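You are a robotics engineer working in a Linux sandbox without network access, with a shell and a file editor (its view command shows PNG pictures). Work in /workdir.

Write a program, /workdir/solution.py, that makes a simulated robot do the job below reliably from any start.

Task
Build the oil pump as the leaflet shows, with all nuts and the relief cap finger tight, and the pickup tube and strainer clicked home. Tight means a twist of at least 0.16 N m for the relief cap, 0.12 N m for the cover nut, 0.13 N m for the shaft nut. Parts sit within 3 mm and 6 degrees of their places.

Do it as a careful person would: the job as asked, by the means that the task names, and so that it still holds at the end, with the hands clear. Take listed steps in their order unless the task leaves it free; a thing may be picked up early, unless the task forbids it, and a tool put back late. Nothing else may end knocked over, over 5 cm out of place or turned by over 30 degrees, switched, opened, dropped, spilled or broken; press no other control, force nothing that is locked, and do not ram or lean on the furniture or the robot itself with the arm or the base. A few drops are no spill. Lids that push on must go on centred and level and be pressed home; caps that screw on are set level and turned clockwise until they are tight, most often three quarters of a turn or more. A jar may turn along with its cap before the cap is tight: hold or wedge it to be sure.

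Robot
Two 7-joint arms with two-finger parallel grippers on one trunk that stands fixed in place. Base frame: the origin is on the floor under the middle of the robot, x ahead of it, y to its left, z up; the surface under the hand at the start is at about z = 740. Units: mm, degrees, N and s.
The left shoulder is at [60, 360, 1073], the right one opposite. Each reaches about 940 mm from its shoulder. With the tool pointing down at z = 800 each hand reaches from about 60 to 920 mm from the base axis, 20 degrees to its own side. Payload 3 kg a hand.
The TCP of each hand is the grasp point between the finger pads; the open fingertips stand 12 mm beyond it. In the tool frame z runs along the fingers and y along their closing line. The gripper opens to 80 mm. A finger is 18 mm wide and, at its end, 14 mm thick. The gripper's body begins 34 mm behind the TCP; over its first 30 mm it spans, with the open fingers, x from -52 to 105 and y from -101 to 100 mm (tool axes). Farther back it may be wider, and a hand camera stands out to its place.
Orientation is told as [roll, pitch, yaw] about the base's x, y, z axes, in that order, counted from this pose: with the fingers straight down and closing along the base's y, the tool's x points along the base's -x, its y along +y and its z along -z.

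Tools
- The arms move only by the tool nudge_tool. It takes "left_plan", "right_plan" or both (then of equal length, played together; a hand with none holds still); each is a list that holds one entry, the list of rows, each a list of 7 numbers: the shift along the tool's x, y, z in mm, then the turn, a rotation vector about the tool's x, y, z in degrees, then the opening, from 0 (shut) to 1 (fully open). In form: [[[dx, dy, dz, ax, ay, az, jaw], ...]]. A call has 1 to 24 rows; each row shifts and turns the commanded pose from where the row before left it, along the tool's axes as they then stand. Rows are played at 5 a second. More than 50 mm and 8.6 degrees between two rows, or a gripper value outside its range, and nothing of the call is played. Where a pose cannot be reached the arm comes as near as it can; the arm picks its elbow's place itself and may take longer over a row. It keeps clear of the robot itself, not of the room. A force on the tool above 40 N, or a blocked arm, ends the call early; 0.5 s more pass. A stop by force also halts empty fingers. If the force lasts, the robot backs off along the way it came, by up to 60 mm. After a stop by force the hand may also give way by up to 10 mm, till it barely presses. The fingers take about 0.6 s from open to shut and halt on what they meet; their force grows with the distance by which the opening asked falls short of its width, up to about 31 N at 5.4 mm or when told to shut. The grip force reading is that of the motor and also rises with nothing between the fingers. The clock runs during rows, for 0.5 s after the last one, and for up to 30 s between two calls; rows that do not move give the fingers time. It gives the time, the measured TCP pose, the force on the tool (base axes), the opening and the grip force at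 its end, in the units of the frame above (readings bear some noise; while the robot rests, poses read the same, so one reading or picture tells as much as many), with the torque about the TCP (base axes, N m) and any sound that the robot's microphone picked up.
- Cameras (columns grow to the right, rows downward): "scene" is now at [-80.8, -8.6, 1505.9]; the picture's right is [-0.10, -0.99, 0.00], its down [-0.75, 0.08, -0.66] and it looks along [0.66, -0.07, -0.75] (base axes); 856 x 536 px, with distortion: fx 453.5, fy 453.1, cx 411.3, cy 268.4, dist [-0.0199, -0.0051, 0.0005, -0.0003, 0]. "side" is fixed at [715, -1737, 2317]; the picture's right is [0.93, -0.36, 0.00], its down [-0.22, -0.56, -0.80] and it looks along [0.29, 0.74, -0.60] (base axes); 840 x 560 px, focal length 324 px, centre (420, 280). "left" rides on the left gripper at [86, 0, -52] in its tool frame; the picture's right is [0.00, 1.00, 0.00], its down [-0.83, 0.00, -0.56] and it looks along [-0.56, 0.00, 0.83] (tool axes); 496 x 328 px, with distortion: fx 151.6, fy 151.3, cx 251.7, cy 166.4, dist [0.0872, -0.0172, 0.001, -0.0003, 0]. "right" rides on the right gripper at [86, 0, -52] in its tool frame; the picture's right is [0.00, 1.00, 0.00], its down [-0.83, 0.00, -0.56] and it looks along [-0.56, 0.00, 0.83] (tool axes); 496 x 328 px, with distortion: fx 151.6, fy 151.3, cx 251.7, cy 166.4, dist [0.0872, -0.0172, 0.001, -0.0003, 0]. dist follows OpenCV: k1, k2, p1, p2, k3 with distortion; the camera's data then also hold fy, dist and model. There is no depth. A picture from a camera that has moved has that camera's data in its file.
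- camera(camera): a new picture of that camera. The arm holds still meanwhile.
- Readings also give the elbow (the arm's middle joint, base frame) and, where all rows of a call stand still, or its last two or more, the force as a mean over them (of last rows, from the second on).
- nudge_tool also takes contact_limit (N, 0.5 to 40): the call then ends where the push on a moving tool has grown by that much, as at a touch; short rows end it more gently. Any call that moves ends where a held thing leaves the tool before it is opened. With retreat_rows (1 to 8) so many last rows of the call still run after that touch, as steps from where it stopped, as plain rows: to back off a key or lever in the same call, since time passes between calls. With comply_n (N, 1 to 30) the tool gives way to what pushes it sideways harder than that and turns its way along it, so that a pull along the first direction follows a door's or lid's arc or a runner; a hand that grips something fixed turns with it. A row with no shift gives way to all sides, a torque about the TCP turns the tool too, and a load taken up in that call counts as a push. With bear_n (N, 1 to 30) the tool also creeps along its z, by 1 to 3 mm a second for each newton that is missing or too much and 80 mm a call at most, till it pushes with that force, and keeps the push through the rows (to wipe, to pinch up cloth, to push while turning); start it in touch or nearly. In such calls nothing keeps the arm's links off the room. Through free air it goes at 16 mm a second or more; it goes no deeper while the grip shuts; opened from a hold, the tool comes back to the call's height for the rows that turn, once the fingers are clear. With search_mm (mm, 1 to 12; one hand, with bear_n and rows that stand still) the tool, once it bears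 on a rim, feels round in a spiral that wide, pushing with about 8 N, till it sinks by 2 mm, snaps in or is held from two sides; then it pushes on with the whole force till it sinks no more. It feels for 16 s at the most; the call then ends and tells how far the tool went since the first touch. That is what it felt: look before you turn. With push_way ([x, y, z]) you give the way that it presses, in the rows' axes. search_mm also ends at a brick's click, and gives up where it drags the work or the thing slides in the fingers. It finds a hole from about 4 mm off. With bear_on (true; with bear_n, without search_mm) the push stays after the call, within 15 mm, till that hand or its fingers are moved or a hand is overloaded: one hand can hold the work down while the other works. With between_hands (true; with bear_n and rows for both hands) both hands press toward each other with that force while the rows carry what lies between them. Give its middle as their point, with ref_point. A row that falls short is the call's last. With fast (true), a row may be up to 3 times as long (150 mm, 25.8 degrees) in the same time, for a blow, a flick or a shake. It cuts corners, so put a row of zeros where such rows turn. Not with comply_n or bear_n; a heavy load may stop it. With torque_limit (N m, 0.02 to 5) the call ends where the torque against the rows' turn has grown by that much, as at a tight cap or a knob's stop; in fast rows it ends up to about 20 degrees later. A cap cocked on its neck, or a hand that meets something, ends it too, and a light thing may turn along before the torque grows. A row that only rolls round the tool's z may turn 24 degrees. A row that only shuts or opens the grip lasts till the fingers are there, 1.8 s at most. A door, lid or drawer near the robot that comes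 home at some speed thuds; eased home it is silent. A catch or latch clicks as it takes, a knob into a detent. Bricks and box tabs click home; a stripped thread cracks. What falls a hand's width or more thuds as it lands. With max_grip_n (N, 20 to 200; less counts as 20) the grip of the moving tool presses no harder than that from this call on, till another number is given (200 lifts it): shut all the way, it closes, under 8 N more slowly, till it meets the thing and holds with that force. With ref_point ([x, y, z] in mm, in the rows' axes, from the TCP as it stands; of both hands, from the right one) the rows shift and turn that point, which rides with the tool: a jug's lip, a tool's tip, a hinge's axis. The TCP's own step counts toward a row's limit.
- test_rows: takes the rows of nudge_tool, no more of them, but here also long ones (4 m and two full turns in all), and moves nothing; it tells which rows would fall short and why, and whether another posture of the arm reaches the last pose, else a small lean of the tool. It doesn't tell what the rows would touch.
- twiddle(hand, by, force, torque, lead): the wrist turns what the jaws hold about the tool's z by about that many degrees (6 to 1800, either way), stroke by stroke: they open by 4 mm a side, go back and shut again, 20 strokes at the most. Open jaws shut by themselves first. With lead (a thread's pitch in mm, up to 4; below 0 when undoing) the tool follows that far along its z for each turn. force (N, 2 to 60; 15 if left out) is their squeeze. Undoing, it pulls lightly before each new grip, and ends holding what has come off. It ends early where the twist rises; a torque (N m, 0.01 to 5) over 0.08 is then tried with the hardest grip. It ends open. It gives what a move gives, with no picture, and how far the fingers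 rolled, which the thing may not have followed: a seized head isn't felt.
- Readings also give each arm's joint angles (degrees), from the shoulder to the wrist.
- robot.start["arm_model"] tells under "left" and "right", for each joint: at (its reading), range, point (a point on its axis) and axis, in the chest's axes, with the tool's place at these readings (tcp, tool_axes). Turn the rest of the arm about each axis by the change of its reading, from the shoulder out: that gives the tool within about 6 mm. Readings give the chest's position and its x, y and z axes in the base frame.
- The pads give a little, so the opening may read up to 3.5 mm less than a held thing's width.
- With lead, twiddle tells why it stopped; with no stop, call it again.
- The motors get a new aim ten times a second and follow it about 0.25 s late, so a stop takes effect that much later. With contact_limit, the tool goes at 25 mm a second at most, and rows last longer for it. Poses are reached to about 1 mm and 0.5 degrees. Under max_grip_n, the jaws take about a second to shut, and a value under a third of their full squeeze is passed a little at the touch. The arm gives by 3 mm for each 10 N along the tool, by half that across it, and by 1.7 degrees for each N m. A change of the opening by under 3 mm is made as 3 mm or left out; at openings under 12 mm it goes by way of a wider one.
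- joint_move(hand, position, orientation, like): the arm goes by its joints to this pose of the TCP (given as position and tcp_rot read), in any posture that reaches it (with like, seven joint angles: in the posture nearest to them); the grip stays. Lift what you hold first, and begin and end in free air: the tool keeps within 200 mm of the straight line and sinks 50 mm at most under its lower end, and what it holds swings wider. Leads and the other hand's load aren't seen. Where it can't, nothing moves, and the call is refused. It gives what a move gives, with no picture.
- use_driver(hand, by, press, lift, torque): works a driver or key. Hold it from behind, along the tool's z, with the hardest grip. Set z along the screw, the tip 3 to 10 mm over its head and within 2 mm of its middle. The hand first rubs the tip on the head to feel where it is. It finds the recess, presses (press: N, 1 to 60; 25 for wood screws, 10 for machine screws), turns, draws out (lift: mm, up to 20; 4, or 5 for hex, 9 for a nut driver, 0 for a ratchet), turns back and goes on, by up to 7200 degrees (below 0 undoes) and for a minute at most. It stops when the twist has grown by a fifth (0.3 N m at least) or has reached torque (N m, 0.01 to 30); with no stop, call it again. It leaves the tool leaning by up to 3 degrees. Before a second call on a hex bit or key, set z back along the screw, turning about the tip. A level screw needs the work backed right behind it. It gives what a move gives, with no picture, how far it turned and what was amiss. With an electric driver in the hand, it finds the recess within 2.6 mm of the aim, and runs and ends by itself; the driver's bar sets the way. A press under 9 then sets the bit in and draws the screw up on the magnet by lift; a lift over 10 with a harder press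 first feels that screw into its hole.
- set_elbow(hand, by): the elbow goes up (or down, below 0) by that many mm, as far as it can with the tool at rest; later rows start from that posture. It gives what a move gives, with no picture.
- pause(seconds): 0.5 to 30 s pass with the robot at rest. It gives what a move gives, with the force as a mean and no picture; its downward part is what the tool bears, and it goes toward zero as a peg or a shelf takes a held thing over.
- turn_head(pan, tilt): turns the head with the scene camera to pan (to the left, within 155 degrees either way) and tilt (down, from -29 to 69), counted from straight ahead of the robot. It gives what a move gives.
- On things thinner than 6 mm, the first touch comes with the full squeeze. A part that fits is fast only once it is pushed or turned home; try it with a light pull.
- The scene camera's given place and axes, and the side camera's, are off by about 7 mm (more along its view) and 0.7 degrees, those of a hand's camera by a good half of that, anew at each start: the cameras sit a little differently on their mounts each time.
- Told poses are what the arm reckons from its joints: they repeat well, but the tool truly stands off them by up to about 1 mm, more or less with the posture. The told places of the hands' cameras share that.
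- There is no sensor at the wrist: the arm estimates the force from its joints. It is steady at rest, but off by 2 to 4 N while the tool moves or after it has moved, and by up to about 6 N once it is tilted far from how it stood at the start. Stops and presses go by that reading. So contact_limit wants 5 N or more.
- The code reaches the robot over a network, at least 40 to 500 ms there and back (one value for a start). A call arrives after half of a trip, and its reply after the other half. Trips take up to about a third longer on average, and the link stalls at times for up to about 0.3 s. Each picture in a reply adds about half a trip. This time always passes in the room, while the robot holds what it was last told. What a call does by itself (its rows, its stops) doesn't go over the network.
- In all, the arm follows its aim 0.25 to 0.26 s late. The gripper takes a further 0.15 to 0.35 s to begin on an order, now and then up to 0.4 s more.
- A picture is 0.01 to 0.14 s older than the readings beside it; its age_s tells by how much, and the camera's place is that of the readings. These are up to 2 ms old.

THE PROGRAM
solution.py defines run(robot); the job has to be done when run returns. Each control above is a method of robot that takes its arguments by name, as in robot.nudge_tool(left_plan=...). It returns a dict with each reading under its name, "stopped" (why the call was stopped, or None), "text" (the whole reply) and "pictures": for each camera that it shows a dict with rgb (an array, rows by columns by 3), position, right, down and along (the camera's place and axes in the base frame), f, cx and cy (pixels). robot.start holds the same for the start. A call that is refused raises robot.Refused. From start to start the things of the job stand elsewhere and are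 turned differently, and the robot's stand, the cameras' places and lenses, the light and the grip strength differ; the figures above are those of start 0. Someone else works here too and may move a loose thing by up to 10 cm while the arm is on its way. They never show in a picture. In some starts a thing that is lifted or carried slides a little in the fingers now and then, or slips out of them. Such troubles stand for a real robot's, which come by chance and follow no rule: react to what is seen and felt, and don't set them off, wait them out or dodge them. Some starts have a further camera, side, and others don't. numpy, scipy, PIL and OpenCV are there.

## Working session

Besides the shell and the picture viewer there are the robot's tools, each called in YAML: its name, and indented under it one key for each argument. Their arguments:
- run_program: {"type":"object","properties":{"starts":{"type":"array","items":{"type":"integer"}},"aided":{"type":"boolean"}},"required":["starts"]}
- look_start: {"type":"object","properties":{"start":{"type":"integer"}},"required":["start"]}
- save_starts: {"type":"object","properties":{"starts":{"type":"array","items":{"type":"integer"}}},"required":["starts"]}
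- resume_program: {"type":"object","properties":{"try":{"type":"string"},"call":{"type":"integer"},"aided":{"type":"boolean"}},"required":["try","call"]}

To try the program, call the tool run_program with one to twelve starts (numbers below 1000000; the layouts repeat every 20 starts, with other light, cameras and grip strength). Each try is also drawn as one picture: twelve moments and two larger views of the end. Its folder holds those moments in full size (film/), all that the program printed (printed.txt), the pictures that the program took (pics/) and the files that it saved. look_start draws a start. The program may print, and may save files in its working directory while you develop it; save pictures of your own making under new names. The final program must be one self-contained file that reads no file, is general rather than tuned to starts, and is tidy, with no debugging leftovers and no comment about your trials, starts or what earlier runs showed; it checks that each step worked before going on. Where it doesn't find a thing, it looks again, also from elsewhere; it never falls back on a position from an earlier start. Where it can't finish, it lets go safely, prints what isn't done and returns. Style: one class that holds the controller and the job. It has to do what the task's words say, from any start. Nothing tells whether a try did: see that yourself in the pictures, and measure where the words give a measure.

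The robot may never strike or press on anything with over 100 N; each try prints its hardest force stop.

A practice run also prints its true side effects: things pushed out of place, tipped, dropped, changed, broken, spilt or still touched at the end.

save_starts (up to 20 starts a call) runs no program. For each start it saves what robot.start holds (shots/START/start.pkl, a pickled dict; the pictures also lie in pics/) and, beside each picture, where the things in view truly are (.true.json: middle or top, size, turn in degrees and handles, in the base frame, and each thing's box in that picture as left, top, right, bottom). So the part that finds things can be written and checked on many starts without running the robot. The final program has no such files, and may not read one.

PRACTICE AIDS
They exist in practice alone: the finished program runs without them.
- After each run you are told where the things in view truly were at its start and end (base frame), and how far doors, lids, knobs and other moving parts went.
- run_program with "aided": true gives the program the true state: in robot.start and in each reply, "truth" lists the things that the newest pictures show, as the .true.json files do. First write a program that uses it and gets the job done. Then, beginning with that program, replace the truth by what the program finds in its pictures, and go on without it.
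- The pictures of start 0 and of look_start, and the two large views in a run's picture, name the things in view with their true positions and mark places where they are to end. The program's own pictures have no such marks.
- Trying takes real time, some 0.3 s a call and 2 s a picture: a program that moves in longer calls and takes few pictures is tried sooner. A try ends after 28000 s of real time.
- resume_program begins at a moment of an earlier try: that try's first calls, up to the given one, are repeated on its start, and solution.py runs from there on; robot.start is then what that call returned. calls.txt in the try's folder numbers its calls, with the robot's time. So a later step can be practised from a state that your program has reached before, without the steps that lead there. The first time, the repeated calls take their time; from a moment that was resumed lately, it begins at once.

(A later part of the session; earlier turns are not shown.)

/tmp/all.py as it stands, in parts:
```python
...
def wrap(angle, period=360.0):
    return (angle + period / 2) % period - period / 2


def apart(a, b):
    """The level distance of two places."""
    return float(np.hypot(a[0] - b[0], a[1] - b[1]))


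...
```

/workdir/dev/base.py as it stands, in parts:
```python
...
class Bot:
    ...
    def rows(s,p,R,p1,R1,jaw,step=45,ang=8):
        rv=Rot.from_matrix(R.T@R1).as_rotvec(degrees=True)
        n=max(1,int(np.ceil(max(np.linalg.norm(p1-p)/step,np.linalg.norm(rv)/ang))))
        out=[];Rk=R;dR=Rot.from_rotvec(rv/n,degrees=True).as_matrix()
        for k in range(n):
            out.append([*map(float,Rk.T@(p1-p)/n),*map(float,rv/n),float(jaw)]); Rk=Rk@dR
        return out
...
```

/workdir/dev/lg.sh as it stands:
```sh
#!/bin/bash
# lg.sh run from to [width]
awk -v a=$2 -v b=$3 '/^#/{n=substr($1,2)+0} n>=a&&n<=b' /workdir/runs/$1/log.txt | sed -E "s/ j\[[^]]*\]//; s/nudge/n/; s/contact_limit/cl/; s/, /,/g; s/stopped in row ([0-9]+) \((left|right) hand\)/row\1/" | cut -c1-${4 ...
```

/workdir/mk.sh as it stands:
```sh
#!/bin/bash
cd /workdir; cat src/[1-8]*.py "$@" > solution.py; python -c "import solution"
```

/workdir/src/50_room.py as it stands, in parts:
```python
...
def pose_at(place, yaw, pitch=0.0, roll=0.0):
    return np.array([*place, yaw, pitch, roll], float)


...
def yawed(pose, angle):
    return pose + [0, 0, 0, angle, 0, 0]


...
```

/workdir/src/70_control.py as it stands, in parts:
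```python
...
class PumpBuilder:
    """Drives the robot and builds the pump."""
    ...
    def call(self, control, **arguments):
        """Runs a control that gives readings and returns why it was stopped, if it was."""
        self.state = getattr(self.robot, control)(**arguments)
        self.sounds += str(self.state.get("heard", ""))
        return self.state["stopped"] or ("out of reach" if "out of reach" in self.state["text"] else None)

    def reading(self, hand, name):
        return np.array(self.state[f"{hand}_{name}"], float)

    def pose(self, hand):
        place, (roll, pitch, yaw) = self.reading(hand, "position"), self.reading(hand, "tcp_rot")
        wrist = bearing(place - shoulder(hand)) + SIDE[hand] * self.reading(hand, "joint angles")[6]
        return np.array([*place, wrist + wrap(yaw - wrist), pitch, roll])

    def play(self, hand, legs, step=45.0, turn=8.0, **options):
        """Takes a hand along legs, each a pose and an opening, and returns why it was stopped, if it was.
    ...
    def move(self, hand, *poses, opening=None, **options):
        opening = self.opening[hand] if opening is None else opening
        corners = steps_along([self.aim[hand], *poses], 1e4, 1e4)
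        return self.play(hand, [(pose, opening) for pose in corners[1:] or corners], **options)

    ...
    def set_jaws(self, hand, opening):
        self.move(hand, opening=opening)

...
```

View /workdir/v/a.png

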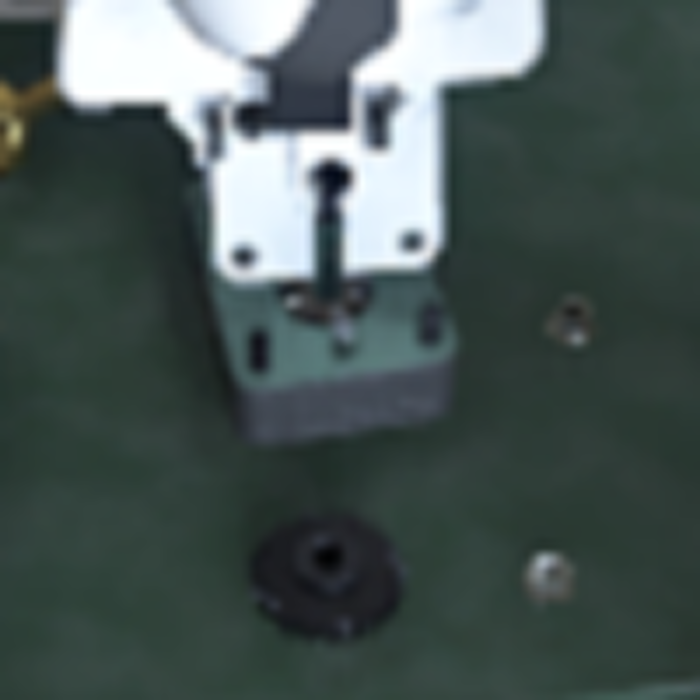

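```bash
cd /workdir; dev/lg.sh 025_start83 347 366 150; dev/lg.sh 025_start83 434 443 150;  dev/lg.sh 025_start61 496 505 150
```

```text
#347 t725.3 n3 r [531.9,-104.7,805.4] [0.0,-0.1,-9.0] F[0.5,0.4,1.8] M0.1 w17.3   
#348 t726.3 pause0 l [340.5,560.1,1002.5] [0.0,0.4,-0.3] F[1.2,-0.1,-1.0] M-0.17 w16.6 {'seconds': 0.5}  
#348 t726.3 pause0 r [531.9,-104.7,805.4] [-0.1,-0.1,-8.8] F[1.9,0.6,1.9] M0.14 w17.3 {'seconds': 0.5}  
#349 t727.5 n1 r [531.1,-103.7,804.6] [-0.1,0.0,-8.8] F[-0.9,0.9,0.2] M0.02 w26.3   
#350 t728.7 n3 r [531.5,-103.5,804.7] [-0.2,-0.1,51.6] F[-1.1,1.1,0.7] M0.15 w26.3   
#351 t730.2 n3 r [531.7,-103.6,805.9] [0.0,-0.1,39.3] F[-2.1,5.0,3.5] M0.07 w17.3   
#352 t731.3 pause0 l [340.5,560.2,1002.4] [0.0,0.4,-0.3] F[1.1,0.9,-1.0] M-0.16 w16.6 {'seconds': 0.5}  
#352 t731.3 pause0 r [531.7,-103.7,805.9] [0.0,-0.2,39.3] F[-2.2,5.2,3.6] M0.09 w17.3 {'seconds': 0.5}  
#353 t732.9 n1 r [531.7,-103.7,805.8] [0.0,-0.1,39.3] F[-1.8,1.9,1.3] M0.09 w26.3   
#354 t734.5 n3 r [531.9,-103.9,805.8] [0.0,-0.2,26.9] F[0.0,-0.3,2.7] M0.15 w17.3   
#355 t735.5 pause0 l [340.5,560.1,1002.5] [0.0,0.4,-0.3] F[1.1,0.9,-1.0] M-0.17 w16.6 {'seconds': 0.5}  
#355 t735.5 pause0 r [531.9,-103.9,805.8] [0.0,-0.2,26.9] F[-0.1,-0.3,2.7] M0.16 w17.3 {'seconds': 0.5}  
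#356 t737.0 n1 r [531.8,-103.9,805.0] [0.0,-0.2,26.9] F[-0.2,1.1,0.8] M0.2 w26.3   
#357 t738.6 n3 r [532.2,-104.1,805.8] [0.0,-0.4,15.5] F[1.9,0.9,1.6] M0.31 w17.3   
#358 t739.7 pause0 l [340.5,560.1,1002.4] [0.0,0.4,-0.3] F[1.0,1.0,-1.0] M-0.17 w16.6 {'seconds': 0.5}  
#358 t739.7 pause0 r [532.2,-104.1,805.8] [0.0,-0.4,15.2] F[2.5,1.4,1.7] M0.12 w17.3 {'seconds': 0.5}  
#359 t741.1 n1 r [531.3,-104.2,804.6] [0.0,-0.4,15.2] F[-0.9,1.6,0.7] M0.18 w26.3   
#360 t742.2 n3 r [531.8,-104.2,805.9] [0.0,-0.5,15.2] F[-1.4,1.2,1.4] M0.12 w17.3  row1: the force on the tool passed its limit at 40 N (the readings 
#361 t743.3 pause0 l [340.5,560.1,1002.5] [0.0,0.4,-0.3] F[1.0,1.0,-1.0] M-0.17 w16.6 {'seconds': 0.5}  
#361 t743.3 pause0 r [531.8,-104.2,805.8] [0.0,-0.4,15.3] F[-1.7,0.8,1.1] M0.14 w17.3 {'seconds': 0.5}  
#362 t744.4 n1 r [531.8,-104.2,805.8] [0.0,-0.4,15.3] F[-1.3,1.8,0.7] M0.11 w26.3   
#363 t746.4 n5 r [530.7,-104.4,805.8] [-0.1,0.1,-9.1] F[1.2,-2.7,-0.4] M-0.05 w16.6   
#364 t747.5 pause0 l [340.5,560.0,1002.5] [0.0,0.4,-0.3] F[0.9,0.9,-1.0] M-0.17 w16.6 {'seconds': 0.5}  
#364 t747.5 pause0 r [530.7,-104.4,805.8] [-0.1,0.1,-9.1] F[0.9,-2.7,-0.4] M-0.06 w16.6 {'seconds': 0.5}  
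#365 t748.5 n1 r [529.5,-102.4,807.1] [-0.1,0.1,-9.1] F[-0.5,1.2,0.1] M0.07 w26.6   
#366 t749.6 n3 r [530.0,-101.6,807.0] [-0.1,0.2,51.6] F[-0.9,0.4,0.7] M0.12 w26.6   
#434 t905.5 n2 r [643.5,-24.1,806.0] [-0.1,-0.1,71.6] F[-0.6,0.1,2.6] M0.0 w15.1   
#435 t906.5 n2 r [643.5,-24.1,806.0] [0.0,-0.1,59.9] F[-1.7,0.0,3.4] M0.1 w15.1   
#436 t907.5 n2 r [643.6,-24.1,806.0] [-0.1,-0.2,47.9] F[-1.9,1.3,2.3] M0.19 w15.1   
#437 t908.5 n2 r [643.7,-24.2,805.9] [-0.1,-0.2,35.9] F[-1.3,0.1,2.2] M0.2 w15.1   
#438 t909.6 n1 r [642.4,-24.0,804.7] [-0.1,-0.2,35.9] F[-0.3,1.1,-0.1] M0.1 w26.3   
#439 t910.8 n3 r [643.3,-22.9,805.0] [0.2,0.2,96.4] F[-0.7,1.3,0.1] M0.08 w26.3   
#440 t911.8 n3 r [643.1,-23.5,805.8] [0.4,-0.2,96.0] F[-1.9,1.2,-0.4] M0.13 w15.1  row1: the force on the tool passed its limit at 40 N (the readings 
#441 t913.1 n4 r [643.3,-23.5,805.9] [-0.1,0.1,72.7] F[-0.6,-0.6,-2.9] M0.57 w15.5   
#442 t914.2 pause0 l [340.5,560.0,1002.5] [0.0,0.4,-0.3] F[1.9,-1.3,-0.8] M-0.1 w16.6 {'seconds': 0.5}  
#442 t914.2 pause0 r [643.3,-23.5,805.9] [-0.1,0.0,72.3] F[0.2,-1.1,-4.4] M0.38 w15.5 {'seconds': 0.5}  
#443 t915.8 n1 r [643.4,-23.2,806.1] [-0.1,0.0,72.2] F[-0.3,0.8,-0.8] M0.09 w26.3   
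> tight
> DONE cover nut
> FIT cover nut 12
#496 t1281.6 n8 r [516.8,-95.3,805.8] [0.0,0.1,87.7] F[-0.3,-1.3,1.4] M0.07 w15.6 {'torque_limit': 0.4}  
#497 t1282.8 n1 r [516.8,-94.0,805.6] [0.0,0.1,87.7] F[0.5,1.9,0.3] M0.12 w26.6   
> tighten
#498 t1284.2 n3 r [516.1,-93.5,804.1] [-0.2,0.1,148.5] F[0.5,1.3,0.5] M0.31 w26.6   
#499 t1286.0 n3 r [515.7,-95.1,803.5] [0.2,0.2,135.9] F[-3.0,-2.6,2.1] M0.12 w20.5   
#500 t1287.2 pause0 l [342.6,562.4,999.3] [0.0,0.1,-0.3] F[0.9,0.2,-1.3] M-0.07 w26.2 {'seconds': 0.5}  
#500 t1287.2 pause0 r [515.7,-95.1,803.5] [0.2,0.2,136.0] F[-3.3,-2.4,2.2] M0.12 w20.5 {'seconds': 0.5}  
#501 t1288.7 n1 r [517.1,-94.5,804.6] [-0.3,-0.1,136.0] F[-0.7,1.0,2.2] M0.06 w25.8   
#502 t1290.0 n3 r [515.7,-95.9,805.6] [0.0,-0.1,135.9] F[-0.5,1.5,0.8] M0.01 w15.6  row2: the force on the tool passed its limit at 40 N (the readings
#503 t1291.4 n3 r [516.1,-95.5,805.4] [0.5,0.1,112.0] F[-9.6,-6.6,3.2] M0.15 w15.6   
#504 t1292.6 n2 r [516.5,-95.3,805.3] [0.3,0.1,100.1] F[-8.7,-5.0,2.4] M0.13 w15.6   
#505 t1294.0 n2 r [516.7,-95.3,805.2] [0.4,0.3,87.9] F[-7.2,-4.5,1.7] M0.02 w15.6   
```

```bash
cd /workdir; grep -h "^#227 " runs/025_start61/log.txt | cut -c150-; dev/lg.sh 025_start83 322 347 140; cat runs/025_start83/printed.txt
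```

```text
stopped in row 4 (right hand): touch ["stopped in row 4 (right hand): the force on the tool changed by as much as was asked; the commanded pose now lies on the row's line, as far along as the tool got"]
#322 t692.2 n3 r [531.6,-103.7,804.9] [0.0,-0.3,27.0] F[-0.7,0.9,0.6] M0.21 w19.8   
#323 t693.2 pause0 l [340.5,560.1,1002.5] [0.0,0.4,-0.3] F[1.1,-0.2,-0.9] M-0.2 w16.6 {'seconds': 0.5}  
#323 t693.2 pause0 r [531.6,-103.7,804.9] [0.1,-0.3,27.0] F[-0.8,0.9,0.8] M0.2 w19.8 {'seconds': 0.5}  
#324 t694.9 n1 r [531.6,-103.7,804.9] [0.0,-0.3,27.0] F[-0.8,1.6,0.6] M0.19 w25.9   
#325 t696.5 n3 r [531.7,-104.0,804.8] [0.1,-0.3,15.0] F[-0.5,1.3,1.0] M0.1 w19.8   
#326 t697.6 pause0 l [340.5,560.1,1002.5] [0.0,0.4,-0.3] F[1.1,-0.2,-0.9] M-0.19 w16.6 {'seconds': 0.5}  
#326 t697.6 pause0 r [531.7,-104.0,804.8] [0.1,-0.2,15.1] F[-0.8,1.2,1.0] M0.1 w19.8 {'seconds': 0.5}  
#327 t698.7 n1 r [531.7,-103.9,804.8] [0.1,-0.2,15.1] F[-0.8,1.8,1.0] M0.08 w25.9   
#328 t700.3 n3 r [531.6,-104.3,804.9] [0.1,-0.3,3.2] F[-0.4,1.2,0.9] M0.09 w19.8   
#329 t701.4 pause0 l [340.5,560.1,1002.5] [0.0,0.4,-0.3] F[1.1,-0.1,-0.9] M-0.17 w16.6 {'seconds': 0.5}  
#329 t701.4 pause0 r [531.6,-104.3,804.9] [0.1,-0.2,3.1] F[-0.3,1.1,1.0] M0.1 w19.8 {'seconds': 0.5}  
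#330 t702.5 n1 r [531.6,-104.3,804.9] [0.1,-0.2,3.1] F[-0.2,1.0,0.8] M0.07 w25.9   
#331 t704.1 n3 r [531.6,-104.5,804.8] [0.1,-0.2,-8.9] F[-1.1,0.0,0.8] M0.09 w19.8   
#332 t705.2 pause0 l [340.5,560.1,1002.5] [0.0,0.4,-0.3] F[1.1,-0.1,-0.9] M-0.17 w16.6 {'seconds': 0.5}  
#332 t705.2 pause0 r [531.5,-104.5,804.8] [0.1,-0.2,-8.8] F[-1.3,0.3,0.7] M0.09 w19.8 {'seconds': 0.5}  
#333 t706.4 n1 r [531.6,-104.4,804.9] [0.1,-0.3,-8.8] F[-1.1,0.9,0.7] M0.09 w25.9   
#334 t707.5 n3 r [531.2,-103.8,804.8] [-0.4,-0.1,51.5] F[-0.2,1.4,0.2] M0.16 w25.9   
#335 t709.1 n3 r [531.1,-103.9,804.8] [-0.1,-0.1,38.9] F[-1.0,1.8,1.2] M0.14 w19.8   
#336 t710.2 pause0 l [340.5,560.1,1002.5] [0.0,0.4,-0.3] F[1.2,-0.1,-0.9] M-0.19 w16.6 {'seconds': 0.5}  
#336 t710.2 pause0 r [531.1,-103.9,804.8] [-0.1,-0.1,39.0] F[-0.8,1.4,1.1] M0.15 w19.8 {'seconds': 0.5}  
#337 t711.6 n1 r [531.1,-104.0,804.7] [-0.1,-0.1,39.0] F[-0.6,1.7,1.2] M0.13 w25.9   
#338 t713.2 n3 r [531.3,-104.1,804.7] [0.0,0.0,27.1] F[-2.0,1.6,-0.9] M0.15 w19.8   
#339 t714.3 pause0 l [340.5,560.1,1002.5] [0.0,0.4,-0.3] F[1.2,-0.2,-0.9] M-0.17 w16.6 {'seconds': 0.5}  
#339 t714.3 pause0 r [531.3,-104.1,804.7] [-0.1,0.0,27.2] F[-1.8,1.1,-0.7] M0.14 w19.8 {'seconds': 0.5}  
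#340 t715.8 n1 r [531.3,-104.1,804.7] [-0.1,0.0,27.2] F[-1.5,1.3,-0.8] M0.14 w25.9   
#341 t717.3 n3 r [531.3,-104.2,804.6] [-0.1,0.0,15.2] F[-2.3,0.7,0.9] M0.12 w19.8   
#342 t718.4 pause0 l [340.5,560.1,1002.5] [0.0,0.4,-0.3] F[1.2,-0.1,-0.9] M-0.17 w16.6 {'seconds': 0.5}  
#342 t718.4 pause0 r [531.3,-104.2,804.6] [0.0,0.0,15.3] F[-2.5,0.9,0.7] M0.14 w19.8 {'seconds': 0.5}  
#343 t719.6 n1 r [531.3,-104.2,804.6] [0.0,0.0,14.8] F[-1.5,1.3,0.6] M0.23 w25.9   
#344 t721.2 n3 r [531.2,-104.3,804.6] [0.0,0.0,3.1] F[-2.1,1.3,1.8] M0.25 w19.8   
#345 t722.2 pause0 l [340.5,560.1,1002.5] [0.0,0.4,-0.3] F[1.2,-0.1,-0.9] M-0.18 w16.6 {'seconds': 0.5}  
#345 t722.2 pause0 r [531.2,-104.3,804.6] [0.0,0.0,3.2] F[-2.2,1.5,1.7] M0.23 w19.8 {'seconds': 0.5}  
#346 t723.7 n1 r [531.2,-104.3,804.5] [0.0,0.0,3.2] F[-2.1,1.8,1.7] M0.25 w25.9   
#347 t725.3 n3 r [531.9,-104.7,805.4] [0.0,-0.1,-9.0] F[0.5,0.4,1.8] M0.1 w17.3   
survey t114 n19 grip []
  #111 SLID short gear tool [2.0, 0.7, 0.8] tilt 0
recheck 0.06/20.9 0.09/20.9 0.13/20.9 -0.07/20.2 -0.08/18.4 -0.02/18.4 0.04/18.4
  #720 proud strainer 2.1
The pump is built.
feels cover bush tube strainer
end t1498 cpu108 calls722
```

```bash
cd /workdir; dev/lg.sh 025_start83 276 321 175 | grep -v " l \[" | awk 'NR<22 || NR>34'; grep -h "commanded" runs/025_start*/log.txt | sed -E 's/.*\[.stopped in row [0-9]+ \((left|right) hand\)//' | sort | uniq -c
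```

```text
#276 t582.6 n8 r [530.6,-104.4,813.6] [0.0,-0.2,-9.2] F[-0.1,0.4,1.2] M0.11 w15.1 {'torque_limit': 0.4}  
#277 t586.0 n8 r [530.4,-104.4,813.3] [-0.1,-0.3,-9.3] F[-0.4,0.5,1.2] M0.13 w15.1 {'torque_limit': 0.4}  
#278 t589.2 n8 r [530.6,-104.4,813.0] [0.0,-0.1,-9.3] F[0.5,-0.1,1.9] M0.06 w15.1 {'torque_limit': 0.4}  
#279 t592.5 n8 r [530.7,-104.5,812.7] [0.0,-0.2,-8.8] F[-1.1,2.3,1.1] M0.19 w15.1 {'torque_limit': 0.4}  
#280 t596.1 n8 r [530.5,-104.5,812.5] [0.0,-0.3,-9.2] F[-0.5,0.7,4.2] M0.21 w15.1 {'torque_limit': 0.4}  
#281 t599.3 n8 r [530.8,-104.6,812.2] [0.0,-0.4,-9.1] F[3.3,0.6,0.0] M0.06 w15.1 {'torque_limit': 0.4}  
#282 t602.4 n8 r [531.0,-104.6,811.8] [0.0,0.0,-8.9] F[-0.7,1.8,0.1] M0.19 w15.1 {'torque_limit': 0.4}  
#283 t605.9 n8 r [531.1,-104.7,811.8] [0.0,-0.3,-8.9] F[5.3,2.5,1.2] M-0.01 w15.1 {'torque_limit': 0.4}  
#284 t609.7 n8 r [530.8,-104.5,811.1] [0.1,-0.2,-9.1] F[0.1,1.3,1.4] M0.19 w15.1 {'torque_limit': 0.4}  
#285 t612.9 n8 r [531.0,-104.6,811.0] [0.0,-0.3,-9.0] F[-0.5,0.6,0.0] M0.05 w15.1 {'torque_limit': 0.4}  
#286 t616.1 n8 r [531.2,-104.6,810.8] [0.0,-0.2,-9.3] F[0.6,1.1,0.3] M0.21 w15.1 {'torque_limit': 0.4}  
#287 t619.2 n8 r [531.4,-104.7,809.6] [0.1,-0.4,-9.2] F[1.9,1.6,1.4] M0.15 w15.1 {'torque_limit': 0.4}  
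#288 t623.4 n8 r [531.3,-104.7,809.1] [0.0,-0.2,-8.9] F[-0.8,1.2,0.1] M0.13 w15.1 {'torque_limit': 0.4}  
#289 t626.8 n8 r [531.5,-104.7,810.8] [0.1,-0.4,-8.9] F[0.5,1.8,-0.5] M0.17 w15.1 {'torque_limit': 0.4}  
#290 t630.7 n8 r [531.3,-104.6,810.3] [0.0,-0.4,-8.9] F[-0.7,0.1,3.2] M0.09 w15.1 {'torque_limit': 0.4}  
#291 t634.0 n8 r [531.1,-104.7,808.7] [0.0,0.1,-9.1] F[-0.3,2.5,0.0] M0.07 w15.1 {'torque_limit': 0.4}  
#292 t637.4 n8 r [531.3,-104.8,808.5] [0.0,-0.2,-9.3] F[-0.7,-0.9,0.0] M0.08 w15.1 {'torque_limit': 0.4}  
#293 t640.6 n8 r [531.5,-104.8,808.4] [0.0,-0.4,-9.3] F[2.5,-1.0,-0.2] M0.16 w15.1 {'torque_limit': 0.4}  
#294 t643.8 n8 r [531.4,-104.8,808.2] [-0.1,-0.2,-9.0] F[-0.3,0.7,1.0] M0.12 w15.1 {'torque_limit': 0.4}  
#295 t647.2 n8 r [531.8,-104.6,807.9] [0.1,-0.3,-9.4] F[3.3,-0.7,-0.2] M0.14 w15.1 {'torque_limit': 0.4}  
#296 t650.6 n8 r [531.5,-104.8,807.2] [0.0,-0.3,-9.2] F[-1.0,0.8,1.9] M0.11 w15.1 {'torque_limit': 0.4}  
#309 t675.4 n3 r [532.0,-104.0,804.4] [-0.1,-0.4,15.3] F[0.4,1.3,0.5] M0.15 w19.8   
#310 t676.5 pause0 r [531.9,-104.0,804.4] [0.0,-0.4,15.3] F[0.3,1.5,0.4] M0.14 w19.8 {'seconds': 0.5}  
#311 t678.0 n1 r [532.0,-104.0,804.5] [0.0,-0.1,15.0] F[-0.1,0.4,0.4] M0.08 w25.9   
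#312 t679.5 n3 r [532.0,-104.4,804.5] [0.0,-0.1,3.2] F[-0.2,0.0,1.4] M0.15 w19.8   
#313 t680.6 pause0 r [532.0,-104.4,804.5] [0.0,-0.1,3.2] F[-0.4,0.2,1.5] M0.13 w19.8 {'seconds': 0.5}  
#314 t681.8 n1 r [532.0,-104.3,804.5] [0.0,-0.1,3.2] F[-0.3,0.8,1.4] M0.14 w25.9   
#315 t683.4 n3 r [532.0,-104.7,804.5] [0.1,-0.1,-8.7] F[-0.1,0.1,1.2] M0.14 w19.8   
#316 t684.4 pause0 r [532.0,-104.6,804.5] [0.0,-0.1,-8.8] F[-0.5,-3.1,2.3] M0.14 w19.8 {'seconds': 0.5}  
#317 t685.6 n1 r [532.0,-104.3,804.6] [0.0,-0.1,-8.8] F[-0.7,-0.1,0.5] M0.1 w25.9   
#318 t686.8 n3 r [531.9,-104.0,804.7] [-0.1,-0.3,51.7] F[0.1,0.8,0.0] M0.16 w25.9   
#319 t688.4 n3 r [531.6,-103.5,804.8] [-0.3,-0.2,38.8] F[0.4,0.9,0.1] M0.17 w19.8   
#320 t689.4 pause0 r [531.6,-103.5,804.8] [-0.3,-0.1,38.9] F[0.6,0.0,0.1] M0.15 w19.8 {'seconds': 0.5}  
#321 t690.6 n1 r [531.6,-103.5,804.9] [-0.3,-0.1,38.9] F[0.4,0.3,0.1] M0.16 w25.9   
      1 #1012 t2022.1 nudge3 r [575.3, -86.7, 817.1] [-0.3, -0.7, 54.8] F[-2.2, -1.0, 0.8] M0.14 w15.2 j[0, 32, 27, 119, -27, 33, -8] {'bear_n': 10, 'search_mm': 3.5, 'push_way': [-0.0017453283658983086, 0.0017453257076118658, 0.9999969538288951]} stopped in row 3 (right hand): it sank and bears again, or is held from two sides ['the right tool went since the first touch: [-0.7, -0.9, -0.5]', 'stopped in row 3 (right hand): it sank and bears again, or is held from two sides; the commanded pose is now the measured one']
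      1 #1236 t2587.5 nudge3 r [647.2, -42.7, 878.5] [0.1, 0.0, 79.3] F[-1.1, -0.4, 1.7] M0.05 w56.8 j[27, 33, 0, 99, 0, 46, -50] {'bear_n': 10, 'search_mm': 3.5, 'push_way': [0.0034906514152237313, -0.0034906301489807754, 0.9999878153526972]} stopped in row 3 (right hand): it sank and bears again, or is held from two sides ['the right tool went since the first touch: [0.5, 0.1, 0.0]', 'stopped in row 3 (right hand): it sank and bears again, or is held from two sides; the commanded pose is now the measured one']
      1 #148 t342.1 nudge3 l [615.1, -126.7, 802.2] [0.1, -0.3, -58.5] F[-0.1, -1.3, 1.8] M0.01 w14.5 j[30, 54, 15, 76, -15, 50, -9] {'bear_n': 10, 'search_mm': 3.5, 'push_way': [-0.0017453283658983088, -0.0034906460986589443, 0.9999923845803572]} stopped in row 3 (left hand): it sank and bears again, or is held from two sides ['the left tool went since the first touch: [-0.5, 0.3, -16.8]', 'stopped in row 3 (left hand): it sank and bears again, or is held from two sides; the commanded pose is now the measured one']
      1 #249 t520.7 nudge3 l [569.0, -64.8, 816.5] [0.0, 0.3, 141.5] F[1.2, 0.8, 0.4] M0.15 w24.5 j[27, 40, 13, 100, -13, 40, -170] {'bear_n': 10, 'search_mm': 3.5, 'push_way': [0.005235963831419578, -0.0034906035662378115, 0.9999801999887291]} stopped in row 3 (left hand): it sank and bears again, or is held from two sides ['the left tool went since the first touch: [-1.2, 1.2, -6.7]', 'stopped in row 3 (left hand): it sank and bears again, or is held from two sides; the commanded pose is now the measured one']
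      1 #277 t666.1 nudge3 r [654.1, -87.5, 818.3] [0.2, 0.2, 140.3] F[-0.6, -0.1, 1.5] M-0.06 w15.2 j[24, 38, 0, 102, 0, 39, -115] {'bear_n': 10, 'search_mm': 3.5, 'push_way': [-0.0017453283658983088, -0.005235955856592642, 0.9999847691815925]} stopped in row 3 (right hand): it sank and bears again, or is held from two sides ['the right tool went since the first touch: [-0.1, 0.0, -0.5]', 'stopped in row 3 (right hand): it sank and bears again, or is held from two sides; the commanded pose is now the measured one']
      1 #364 t876.6 nudge3 r [572.9, 25.6, 814.4] [0.0, -0.1, -173.9] F[0.6, -0.7, 0.9] M0.01 w15.5 j[25, 37, 12, 105, -12, 38, -141] {'bear_n': 10, 'search_mm': 3.5, 'push_way': [-0.0, -0.005235963831419578, 0.9999862922474264]} stopped in row 3 (right hand): it sank and bears again, or is held from two sides ['the right tool went since the first touch: [-0.9, -1.1, -2.8]', 'stopped in row 3 (right hand): it sank and bears again, or is held from two sides; the commanded pose is now the measured one']
      1 #387 t983.0 nudge3 r [521.7, -173.6, 819.3] [0.4, 0.2, 97.9] F[0.3, 1.5, 1.4] M0.12 w15.2 j[3, 19, 16, 136, -13, 24, -66] {'bear_n': 10, 'search_mm': 3.5, 'push_way': [-0.0017453283658983088, 0.001745325707611866, 0.9999969538288952]} stopped in row 3 (right hand): it sank and bears again, or is held from two sides ['the right tool went since the first touch: [0.0, 0.3, -0.4]', 'stopped in row 3 (right hand): it sank and bears again, or is held from two sides; the commanded pose is now the measured one']
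      1 #684 t1437.3 nudge3 l [568.7, -100.6, 871.2] [-0.5, 47.4, -159.6] F[2.1, -1.4, 2.8] M-0.1 w51.5 j[74, 40, -29, 103, -50, 36, -65] {'bear_n': 10, 'search_mm': 3.5, 'push_way': [-0.73135370161917, -0.0023806185407324234, 0.6819942050951022]} stopped in row 3 (left hand): it sank and bears again, or is held from two sides ['the left tool went since the first touch: [-1.0, 0.9, -10.6]', 'stopped in row 3 (left hand): it sank and bears again, or is held from two sides; the commanded pose is now the measured one']
      1 #709 t1482.0 nudge3 r [571.9, -99.3, 879.2] [-0.2, -0.4, 80.5] F[1.2, -0.1, 1.3] M0.11 w56.9 j[21, 20, 5, 122, -3, 37, -51] {'bear_n': 10, 'search_mm': 3.5, 'push_way': [0.0017453283658983088, -0.0034906460986589443, 0.9999923845803572]} stopped in row 3 (right hand): it sank and bears again, or is held from two sides ['the right tool went since the first touch: [-0.7, -0.3, 0.2]', 'stopped in row 3 (right hand): it sank and bears again, or is held from two sides; the commanded pose is now the measured one']
      1 #735 t1851.4 nudge3 r [588.7, -99.5, 879.7] [0.0, -0.4, 82.4] F[0.4, 0.8, -0.5] M0.07 w56.6 j[10, 23, 15, 118, -9, 39, -50] {'bear_n': 10, 'search_mm': 3.5, 'push_way': [-0.00523596383141958, -0.0, 0.9999862922474267]} stopped in row 3 (right hand): it sank and bears again, or is held from two sides ['the right tool went since the first touch: [-0.3, -0.3, 0.0]', 'stopped in row 3 (right hand): it sank and bears again, or is held from two sides; the commanded pose is now the measured one']
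    109 : the force on the tool changed by as much as was asked; the commanded pose now lies on the row's line, as far along as the tool got"]
      5 : the force on the tool passed its limit at 40 N (the readings are from after the stop); the commanded pose is now the measured one']
      2 : the held thing left the tool; the commanded pose is now the measured one']
```

```bash
cd /workdir; dev/lg.sh 025_start83 258 272 175 | grep -v " l \[" ; dev/lg.sh 025_start83 296 308 175 | grep -v " l \["
```

```text
#258 camera right nadir_cover-nut
> inspect cover nut 0.88 [0.7,0.0,0.0] true-est [0.3,1.9,-0.5] yaw 138.0/-13 tilt 0
> plan right direct 4.8 [674,-283,756,47,0,0] [531,-106,807,51,0,0] 60
#259 t541.5 n2 r [673.1,-282.8,779.6] [0.0,-0.2,47.4] F[0.4,2.6,0.7] M0.06 w37.8   
#260 camera right hover_cover-nut
#261 t543.2 n5 r [673.6,-282.5,755.8] [0.2,0.0,47.6] F[-0.2,0.8,2.8] M0.11 w37.8 {'cl': 8}  
#262 t544.4 n1 r [673.6,-282.5,755.9] [0.1,0.0,47.6] F[0.4,0.6,2.4] M0.11 w15.1   
#263 t547.3 n10 r [612.7,-33.7,859.8] [0.4,-0.3,51.3] F[-0.5,1.0,0.1] M0.02 w15.1   
#264 camera right body
> body [587.6,-66.1,181.1] [-0.2,2.5,-360.1]
> held cover nut [-1.7,0.8,0.4] tilt 0
#265 t549.1 n5 r [531.1,-106.6,831.6] [0.0,0.0,51.2] F[-0.3,1.1,1.2] M0.16 w15.1   
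#266 t550.2 n3 r [531.6,-105.8,822.3] [0.0,0.1,51.3] F[-0.4,1.2,0.8] M0.19 w15.1 {'cl': 7}  
#267 t552.2 n6 r [530.7,-105.4,814.9] [0.2,0.1,51.3] F[-1.7,1.3,0.5] M0.16 w15.1 {'cl': 7} row6: touch ["stopped in row 6 (right hand): the force on the tool changed by as muc
#268 t554.0 n6 r [530.6,-104.4,814.5] [0.1,-0.1,-8.7] F[-4.4,3.5,7.0] M0.11 w15.1   
#269 t557.7 n8 r [530.0,-104.3,815.3] [0.1,-0.2,-8.8] F[-3.4,5.2,0.3] M0.08 w15.1 {'torque_limit': 0.4}  
#270 t561.5 n8 r [530.3,-104.3,815.0] [-0.1,-0.2,-9.3] F[-3.3,3.9,1.1] M0.16 w15.1 {'torque_limit': 0.4}  
#271 t565.3 n8 r [529.9,-104.2,814.8] [0.0,-0.1,-9.4] F[-3.6,4.3,1.5] M0.06 w15.1 {'torque_limit': 0.4}  
#272 t569.1 n8 r [530.3,-104.2,814.8] [0.1,-0.4,-9.1] F[-0.9,4.4,1.3] M0.06 w15.1 {'torque_limit': 0.4}  
#296 t650.6 n8 r [531.5,-104.8,807.2] [0.0,-0.3,-9.2] F[-1.0,0.8,1.9] M0.11 w15.1 {'torque_limit': 0.4}  
#297 t654.0 n8 r [531.3,-104.7,807.0] [0.0,-0.2,-9.2] F[-1.4,1.3,0.6] M0.13 w15.1 {'torque_limit': 0.4}  
#298 t657.5 n8 r [531.6,-104.8,807.0] [0.0,-0.4,-9.0] F[-0.5,-1.3,1.9] M0.08 w15.1 {'torque_limit': 0.4}  
#299 t660.8 n8 r [532.1,-104.7,806.5] [0.1,-0.3,-9.3] F[-0.5,0.2,0.8] M0.1 w15.1 {'torque_limit': 0.4}  
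#300 t664.0 n8 r [531.9,-104.6,806.2] [0.0,-0.2,-9.0] F[0.6,1.6,1.1] M0.12 w15.1 {'torque_limit': 0.4}  
#301 t665.0 n1 r [531.5,-103.6,806.2] [0.0,-0.2,-8.9] F[0.4,1.6,0.6] M0.21 w26.3   
> tighten
#302 t666.1 n3 r [531.5,-103.6,804.3] [-0.4,-0.1,51.6] F[-1.7,0.5,0.7] M0.01 w26.3   
#303 t667.5 n3 r [531.3,-103.9,804.1] [-0.1,-0.4,39.1] F[1.4,1.0,1.4] M0.04 w20.5   
#304 t668.6 pause0 r [531.3,-103.9,804.1] [-0.1,-0.4,39.2] F[1.5,0.9,1.4] M0.04 w20.5 {'seconds': 0.5}  
#305 t669.7 n1 r [531.5,-103.7,804.5] [-0.1,-0.4,39.2] F[0.2,1.6,0.8] M0.1 w26.6   
#306 t671.3 n3 r [531.9,-103.8,804.5] [0.0,-0.4,27.1] F[-0.9,1.3,1.0] M0.06 w19.8   
#307 t672.4 pause0 r [531.9,-103.8,804.5] [0.0,-0.4,27.2] F[-0.7,0.9,1.0] M0.05 w19.8 {'seconds': 0.5}  
#308 t673.9 n1 r [531.9,-103.8,804.5] [0.0,-0.4,27.2] F[-1.0,1.0,1.1] M0.07 w25.9   
```

```bash
cd /workdir; cat > dev/s5.py <<'E'
import re,sys,glob,numpy as np
for r in sorted(glob.glob(f'/workdir/runs/{sys.argv[1]}_start*')):
    txt=open(r+'/log.txt').read()
    for blk in txt.split('> FIT ')[1:]:
        if not blk.startswith('cover nut') or '> tighten' not in blk: continue
        L=blk.split('\n'); rows=[]
        for l in L:
            m=re.match(r'#(\d+) t\S+ nudge(\d+) (\w) \[(.*?)\] \[(.*?)\] F\[(.*?)\] M\S+ w(\S+)',l)
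            if m: rows.append((int(m[1]),int(m[2]),np.array(eval(m[4])),float(m[7]),'torque_limit' in l,np.array(eval(m[6])),l))
            elif l.startswith('> tighten'): rows.append('T')
        g=[x for x in rows if x!='T' and x[2][2]<760 and x[3]<17]
        if not g: continue
        put=g[0][2][2]+50.4; st=[x for x in rows if x!='T' and x[4]]; n=len(st); T=rows.index('T')
        sw=2100/(n+1); sw=min((60,120,180,240),key=lambda s:abs(s-sw))
        err=[x[2][2]-(put+8.6+1-1.5*min(sw*(k+2),2010)/360) for k,x in enumerate(st)]
        print(r[-2:],st[0][0],'sw',sw,'put %.1f'%put,' '.join('%.1f'%e for e in err[::max(1,n//11)]),'| T %.1f'%(rows[T+1][2][2]-put-.3),'w',rows[T+2][3],'ncalls',len(rows)-T)
E
python dev/s5.py 025
```

```text
61 314 sw 60 put 806.6 0.6 0.0 -0.7 -0.7 -0.4 -0.1 -0.2 -0.7 -1.1 -0.9 -1.3 -0.7 -1.0 -1.3 -1.5 -1.6 | T -1.6 w 15.6 ncalls 27
61 390 sw 60 put 807.9 -0.2 0.2 -0.6 -0.5 -0.8 -0.8 -1.0 -0.2 -1.0 -1.1 -1.4 -1.4 -1.4 -1.4 -1.9 -1.9 | T -2.0 w 15.6 ncalls 28
61 465 sw 60 put 805.8 0.3 -0.5 -0.1 -0.1 -1.1 -0.4 -0.7 -0.1 -1.3 -1.0 -1.3 -1.8 -1.4 -1.8 -1.7 -1.7 | T -2.0 w 20.5 ncalls 30
61 546 sw 60 put 807.2 0.0 0.0 0.1 -0.6 -0.9 -0.3 -0.3 -0.7 -1.0 -0.7 -0.9 -0.8 -1.0 -0.8 -1.1 -1.0 | T -1.6 w 15.6 ncalls 30
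66 280 sw 60 put 806.6 -0.2 0.0 -0.4 -0.5 -0.2 -0.5 -0.2 -1.2 -1.0 -1.5 -1.0 -1.3 -1.8 -1.6 -1.6 -1.9 | T -1.5 w 15.5 ncalls 36
66 910 sw 60 put 807.5 0.6 -0.2 0.0 0.0 -0.4 -0.9 -0.6 -1.2 -0.5 -1.0 -0.8 -0.9 -1.7 -1.0 -1.2 -1.3 | T -1.7 w 15.5 ncalls 47
66 1015 sw 60 put 807.0 0.2 0.4 -0.1 -0.4 -0.6 -0.6 0.8 -0.1 -0.5 -0.4 -0.7 -0.5 -1.2 -1.2 -1.3 -1.6 | T -2.0 w 15.5 ncalls 58
83 269 sw 60 put 806.3 -0.1 -0.1 0.0 -0.1 -0.1 -0.2 -0.2 -0.1 -0.4 -1.3 0.4 -1.2 -1.0 -1.0 -1.4 -1.4 | T -2.3 w 20.5 ncalls 49
83 383 sw 60 put 806.6 0.2 0.4 -0.4 -0.3 0.1 -0.1 -0.1 -0.1 -0.5 -0.3 -0.4 -0.9 -1.2 -1.0 -0.9 -1.6 | T -1.4 w 19.8 ncalls 27
83 456 sw 60 put 806.6 0.5 -0.2 -0.3 -0.9 -0.5 -1.2 -0.8 -1.6 -0.5 -1.3 -1.6 -1.1 -2.2 -1.9 -1.7 -1.4 | T -1.5 w 15.1 ncalls 28
83 531 sw 60 put 807.3 0.3 0.4 0.1 0.1 0.2 -0.4 -0.1 -0.5 -0.4 -0.8 -0.5 -0.5 -1.0 -1.1 -1.0 -1.0 | T -1.5 w 15.1 ncalls 27
```

```bash
cd /workdir; cat > dev/s6.py <<'E'
# twist sequences in tighten: turn so far / width / loaded-slack (* = measured by opening)
import re,sys,glob,numpy as np
for r in sorted(glob.glob(f'/workdir/runs/{sys.argv[1]}_start*')):
    txt=open(r+'/log.txt').read()
    for blk in txt.split('> FIT ')[1:]:
        if '> tighten' not in blk: continue
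        name=blk.split('\n')[0]; b=blk.split('> tighten')[1].split('> tight\n')[0]; rows=[]; hand=None
        for l in b.split('\n'):
            m=re.match(r'#(\d+) t\S+ (nudge|pause)(\d+) (\w) \[(.*?)\] \[(.*?)\] F\[(.*?)\] M(\S+) w(\S+)',l)
            if m:
                hand=hand or m[4]
                if m[4]==hand: rows.append((m[2],float(m[8]),float(m[9]),eval(m[6])[2]))
        op=max(x[2] for x in rows)-2.5; o=[]; slack=None
        for i,x in enumerate(rows):
            if x[2]>op: slack=x[1]
            elif x[0]=='pause' and i+1<len(rows): o[-1]+=f'*{x[1]-rows[i+1][1]:.2f}'
            elif x[0]=='nudge': o.append(f'{x[2]:.1f}/{x[1]-slack:.2f}'.replace('0.','.',0))
        print(r[-2:],name,len(o),' '.join(o[-7:]).replace('/0.','/.').replace('*0.','*.'))
E
python dev/s6.py 025
```

```text
61 relief cap 6 5 29.6/.06 29.6/.08 29.6/.14 29.6/.34*.15 29.6/.17*.35
61 cover nut 10 17 15.6/-0.11 15.6/-0.12 15.6/-0.13 15.6/-0.13 15.6/-0.07 15.6/.26*.13 16.3/.40*.19
61 cover nut 11 17 15.6/-0.07 15.6/.08 15.6/-0.03 15.6/-0.15 15.6/-0.22 15.6/.15*.06 16.3/.26*.23
61 cover nut 12 17 17.1/.00*.03 15.6/.00 15.6/-0.09 15.6/.04 15.6/.01 15.6/.24*.13 16.0/.18*.18
61 cover nut 13 18 15.6/-0.08 15.6/-0.06 15.6/-0.01 15.6/.10 15.6/.17*.03 16.0/.01*.09 17.1/.29*.15
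61 shaft nut 15 6 18.2/.24*.03 18.2/.08 18.2/.10 18.2/.05 18.2/.13 18.6/.34*.29
66 relief cap 6 6 29.7/.08 29.7/.06 29.7/.09 29.7/.22*.17 29.7/.20*.20 32.3/.45*.48
66 cover nut 10 22 15.5/.00 16.2/.23*.11 17.2/.10*.10 17.8/.12*-0.02 17.2/.07*-0.05 15.8/-0.04 16.2/.28*.14
66 cover nut 11 90 20.1/-0.02*.01 20.1/.18*-0.03 20.1/.11*-0.02 20.1/-0.13*.03 20.1/-0.01*.03 20.1/-0.04*-0.02 20.1/-0.02*-0.01
66 cover nut 11 90 15.5/.08 15.5/.14*.06 15.5/.08 16.5/.08*.09 17.5/.19*.09 17.8/.12*-0.01 17.2/-0.07*-0.07
66 cover nut 11 2 15.5/-0.06 16.5/.13*.14
66 cover nut 12 27 15.8/-0.27 16.2/.09*.12 17.5/.08*.11 17.8/.29*-0.04 17.2/-0.03*-0.07 15.8/.10 16.2/.36*.17
66 cover nut 13 32 15.8/-0.01 16.2/.31*.11 17.2/.19*.12 17.8/.00*.06 17.2/-0.09*.04 15.8/-0.19 16.2/.36*.27
66 shaft nut 15 1 18.5/.33*.22
83 relief cap 6 5 29.5/.00 29.5/.00 29.5/.01 29.5/.19*.14 29.5/.21*.26
83 cover nut 10 22 17.3/-0.08*.00 17.3/.06*-0.04 17.3/.11*-0.06 17.3/-0.06*.03 16.6/-0.16*-0.13 15.1/.07 15.5/.53*.25
83 cover nut 11 17 15.1/-0.06 15.1/-0.19 15.1/-0.09 15.1/.00 15.1/.01 15.1/.05 15.5/.49*.29
83 cover nut 12 17 15.1/-0.05 15.1/-0.08 15.1/.04 15.1/-0.03 15.1/-0.04 15.1/.16*.11 15.5/.40*.26
83 cover nut 13 17 15.1/.09 15.1/-0.03 15.1/.10 15.1/-0.05 15.1/.08 15.1/.21*.10 15.5/.61*.35
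83 shaft nut 15 3 18.4/.06 18.4/.06 18.4/.25*.28
```

```bash
cd /workdir; dev/lg.sh 025_start66 308 318 150; grep -n "Refused\|farther" runs/025_start66/printed.txt; cat runs/025_start66/printed.txt | cut -c1-200; dev/lg.sh 025_start66 360 372 210
```

```text
#308 t777.6 n8 r [653.6,-86.8,807.1] [0.1,-0.1,80.9] F[1.4,1.7,0.8] M0.09 w15.5 {'torque_limit': 0.4}  
#309 t781.1 n8 r [653.7,-86.4,806.6] [0.0,-0.2,80.8] F[0.4,0.9,0.5] M-0.03 w15.5 {'torque_limit': 0.4}  
#310 t784.8 n8 r [653.7,-86.9,806.3] [0.0,-0.1,80.6] F[0.3,0.7,0.2] M-0.17 w15.5 {'torque_limit': 0.4}  
#311 t789.1 n8 r [653.7,-86.8,806.0] [0.0,-0.1,80.9] F[0.3,-0.1,0.5] M0.02 w15.5 {'torque_limit': 0.4}  
#312 t790.6 n1 r [653.7,-86.8,806.0] [0.0,-0.1,80.9] F[0.4,-0.1,0.4] M0.03 w25.4   
> tighten
#313 t792.1 n3 r [652.8,-86.3,805.4] [0.3,-0.1,141.2] F[0.4,0.3,-1.0] M-0.04 w25.4   
#314 t793.8 n3 r [653.3,-86.3,805.6] [0.2,-0.1,128.8] F[-1.1,1.2,1.6] M-0.04 w15.5   
#315 t795.0 n2 r [653.5,-86.5,805.8] [0.0,0.1,116.7] F[-1.3,0.4,2.7] M0.0 w15.5   
#316 t796.3 n2 r [653.6,-86.4,805.7] [0.0,0.1,104.7] F[0.0,0.5,2.2] M-0.02 w15.5   
#317 t797.6 n2 r [653.7,-86.4,805.7] [0.1,0.1,92.7] F[-0.5,0.1,4.3] M-0.04 w15.5   
#318 t799.0 n2 r [653.8,-86.4,805.6] [0.1,0.1,81.0] F[-1.2,-0.9,2.4] M-0.07 w15.5   
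5:cover nut: row 2 steps farther than a row can; nothing moved
survey t152 n19 grip []
  #173 set down relief cap 0.0
  #241 SLID bush tool [-0.7, 0.1, 0.0] tilt 3
  #273 SLID cover nut tool [-0.4, 0.3, 3.7] tilt 0
cover nut: row 2 steps farther than a row can; nothing moved
  #366 recover right
  #368 take again cover nut
cover nut: it did not get tight
  #662 recover right
  #663 take again cover nut
cover nut: it did not get tight
  #884 recover right
  #885 take again cover nut
  #1008 SLID cover nut tool [-0.4, 0.4, 3.4] tilt 0
  #1146 set down shaft nut 0.0
recheck 0.09/18.5 0.29/18.5
  #1201 hover doubt tube
  #1220 proud tube 1.2
  #1249 proud strainer 1.4
The pump is built.
feels plunger nut nut nut tube strainer
end t2610 cpu87 calls1250
#360 camera right body
> body [613.7,-29.7,270.8] [-0.1,-0.9,-359.8]
> held cover nut [0.6,-0.4,-0.3] tilt 0
#361 t867.0 n2 r [573.5,26.6,829.5] [0.3,0.1,-173.9] F[0.9,-0.3,0.3] M0.02 w15.5   
#362 t868.4 n2 r [573.8,27.0,821.5] [0.2,0.0,-173.9] F[0.1,0.2,-0.5] M0.02 w15.5 {'cl': 7}  
#363 t870.4 n6 r [573.5,26.4,817.5] [0.3,0.0,-173.9] F[0.1,-0.2,0.5] M0.03 w15.5 {'cl': 7} row6: touch ["stopped in row 6 (right hand): the force on the tool changed by as much as was asked; the commanded pose 
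> feel
#364 t876.6 n3 r [572.9,25.6,814.4] [0.0,-0.1,-173.9] F[0.6,-0.7,0.9] M0.01 w15.5 {'bear_n': 10,'search_mm': 3.5,'push_way': [-0.0,-0.005235963831419578,0.9999862922474264]} row3: it sank and bears again,or is 
#365 t877.9 n2 r [572.8,25.6,814.4] [0.0,-0.1,-173.9] F[-0.7,-1.8,4.6] M0.0 w15.5 {'cl': 7}  
#366 t880.1 n6 r [573.0,25.8,814.1] [0.1,0.0,125.8] F[-3.8,-2.3,9.7] M-0.01 w15.5   
#367 t882.5 n1 r [573.0,25.8,814.2] [0.1,0.0,125.8] F[0.5,0.3,-0.3] M-0.03 w26.4   
#368 t884.2 n4 r [572.8,25.5,839.2] [0.1,0.0,125.8] F[1.0,0.2,0.1] M-0.1 w26.4   
> FIT cover nut 11
#369 t887.0 n8 r [572.5,-34.0,858.8] [0.1,0.1,-173.9] F[-0.8,-0.3,-0.2] M-0.09 w26.4   
#370 camera right body
> body [613.7,-29.8,270.8] [-0.1,-0.8,-359.8]
#371 t888.9 n2 r [573.8,26.8,835.8] [0.2,0.0,-174.2] F[-0.5,0.9,0.3] M-0.08 w26.4   
#372 t891.4 n8 r [573.9,26.5,806.3] [0.1,0.1,-174.2] F[0.8,-1.0,-0.6] M0.02 w26.4 {'cl': 7}  
```

```bash
cd /workdir; cat > dev/x1.py <<'E'

def run(robot):
    j=PumpBuilder(robot); h='right'; P=j.pose(h); start=pose_at((653.6,-86.4,806.8),P[3]); last=[None,0]
    j.aim[h]=pose_at((P[0],P[1],P[2]),P[3])
    def yaw():
        T=robot.camera(camera=h)['truth']; t=min((t for t in T if 'nut' in t['name']),key=lambda t:apart(t['centre'],start))
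        if last[0] is not None: last[1]+=wrap(last[0]-t['yaw'])
        last[0]=t['yaw']; return f"nut{last[1]:.1f} z{t['centre'][2]}"
    j.move(h,start,opening=26); print(j.pose(h).round(1),yaw(),j.state.get('right_grasp_force'))
    def step(to,**o):
        j.play(h,[(j.aim[h],0),(yawed(start,-to),0)],**o); j.call('pause',seconds=.5)
        a=j.reading(h,'moment')[2]; w=j.reading(h,'grip_width'); g=j.state.get('right_grasp_force'); y=yaw(); j.set_jaws(h,26); b=j.reading(h,'moment')[2]
        print(to,w,g,f'{a:.2f} d{a-b:.2f}',y,yaw(),flush=True); return w
    for s in range(4):
        j.move(h,start,opening=26,turn=24,step=1); done=False
        for to in (range(12,61,12) if s<2 else range(6,61,6)):
            w=step(to)
            if w>17: done=True; break
        if done: break
    a=to
    def fast(name,**o):
        # realign with the flats by the true turn, then turn through the corner
        base=last[1]%60; S=yawed(start,60-base) if base>30 else yawed(start,-base)
        j.move(h,S,opening=26,turn=24,step=1); j.set_jaws(h,0); w0=j.reading(h,'grip_width')
        j.move(h,yawed(S,-24),**o); w=j.reading(h,'grip_width'); j.set_jaws(h,26); print(name,w0,w,yaw(),flush=True)
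    fast('slow',turn=4); fast('8',turn=8); fast('12',turn=12); fast('24',turn=24); fast('24',turn=24); fast('24',turn=24)
    base=last[1]%60; S=yawed(start,60-base) if base>30 else yawed(start,-base); j.move(h,S,opening=26,turn=24,step=1)
    o=robot.twiddle(hand=h,by=40,force=60,torque=0.3,lead=1.5); print(o['text'][-400:],yaw())
E
./mk.sh dev/x1.py
```

```text
(no output)
```

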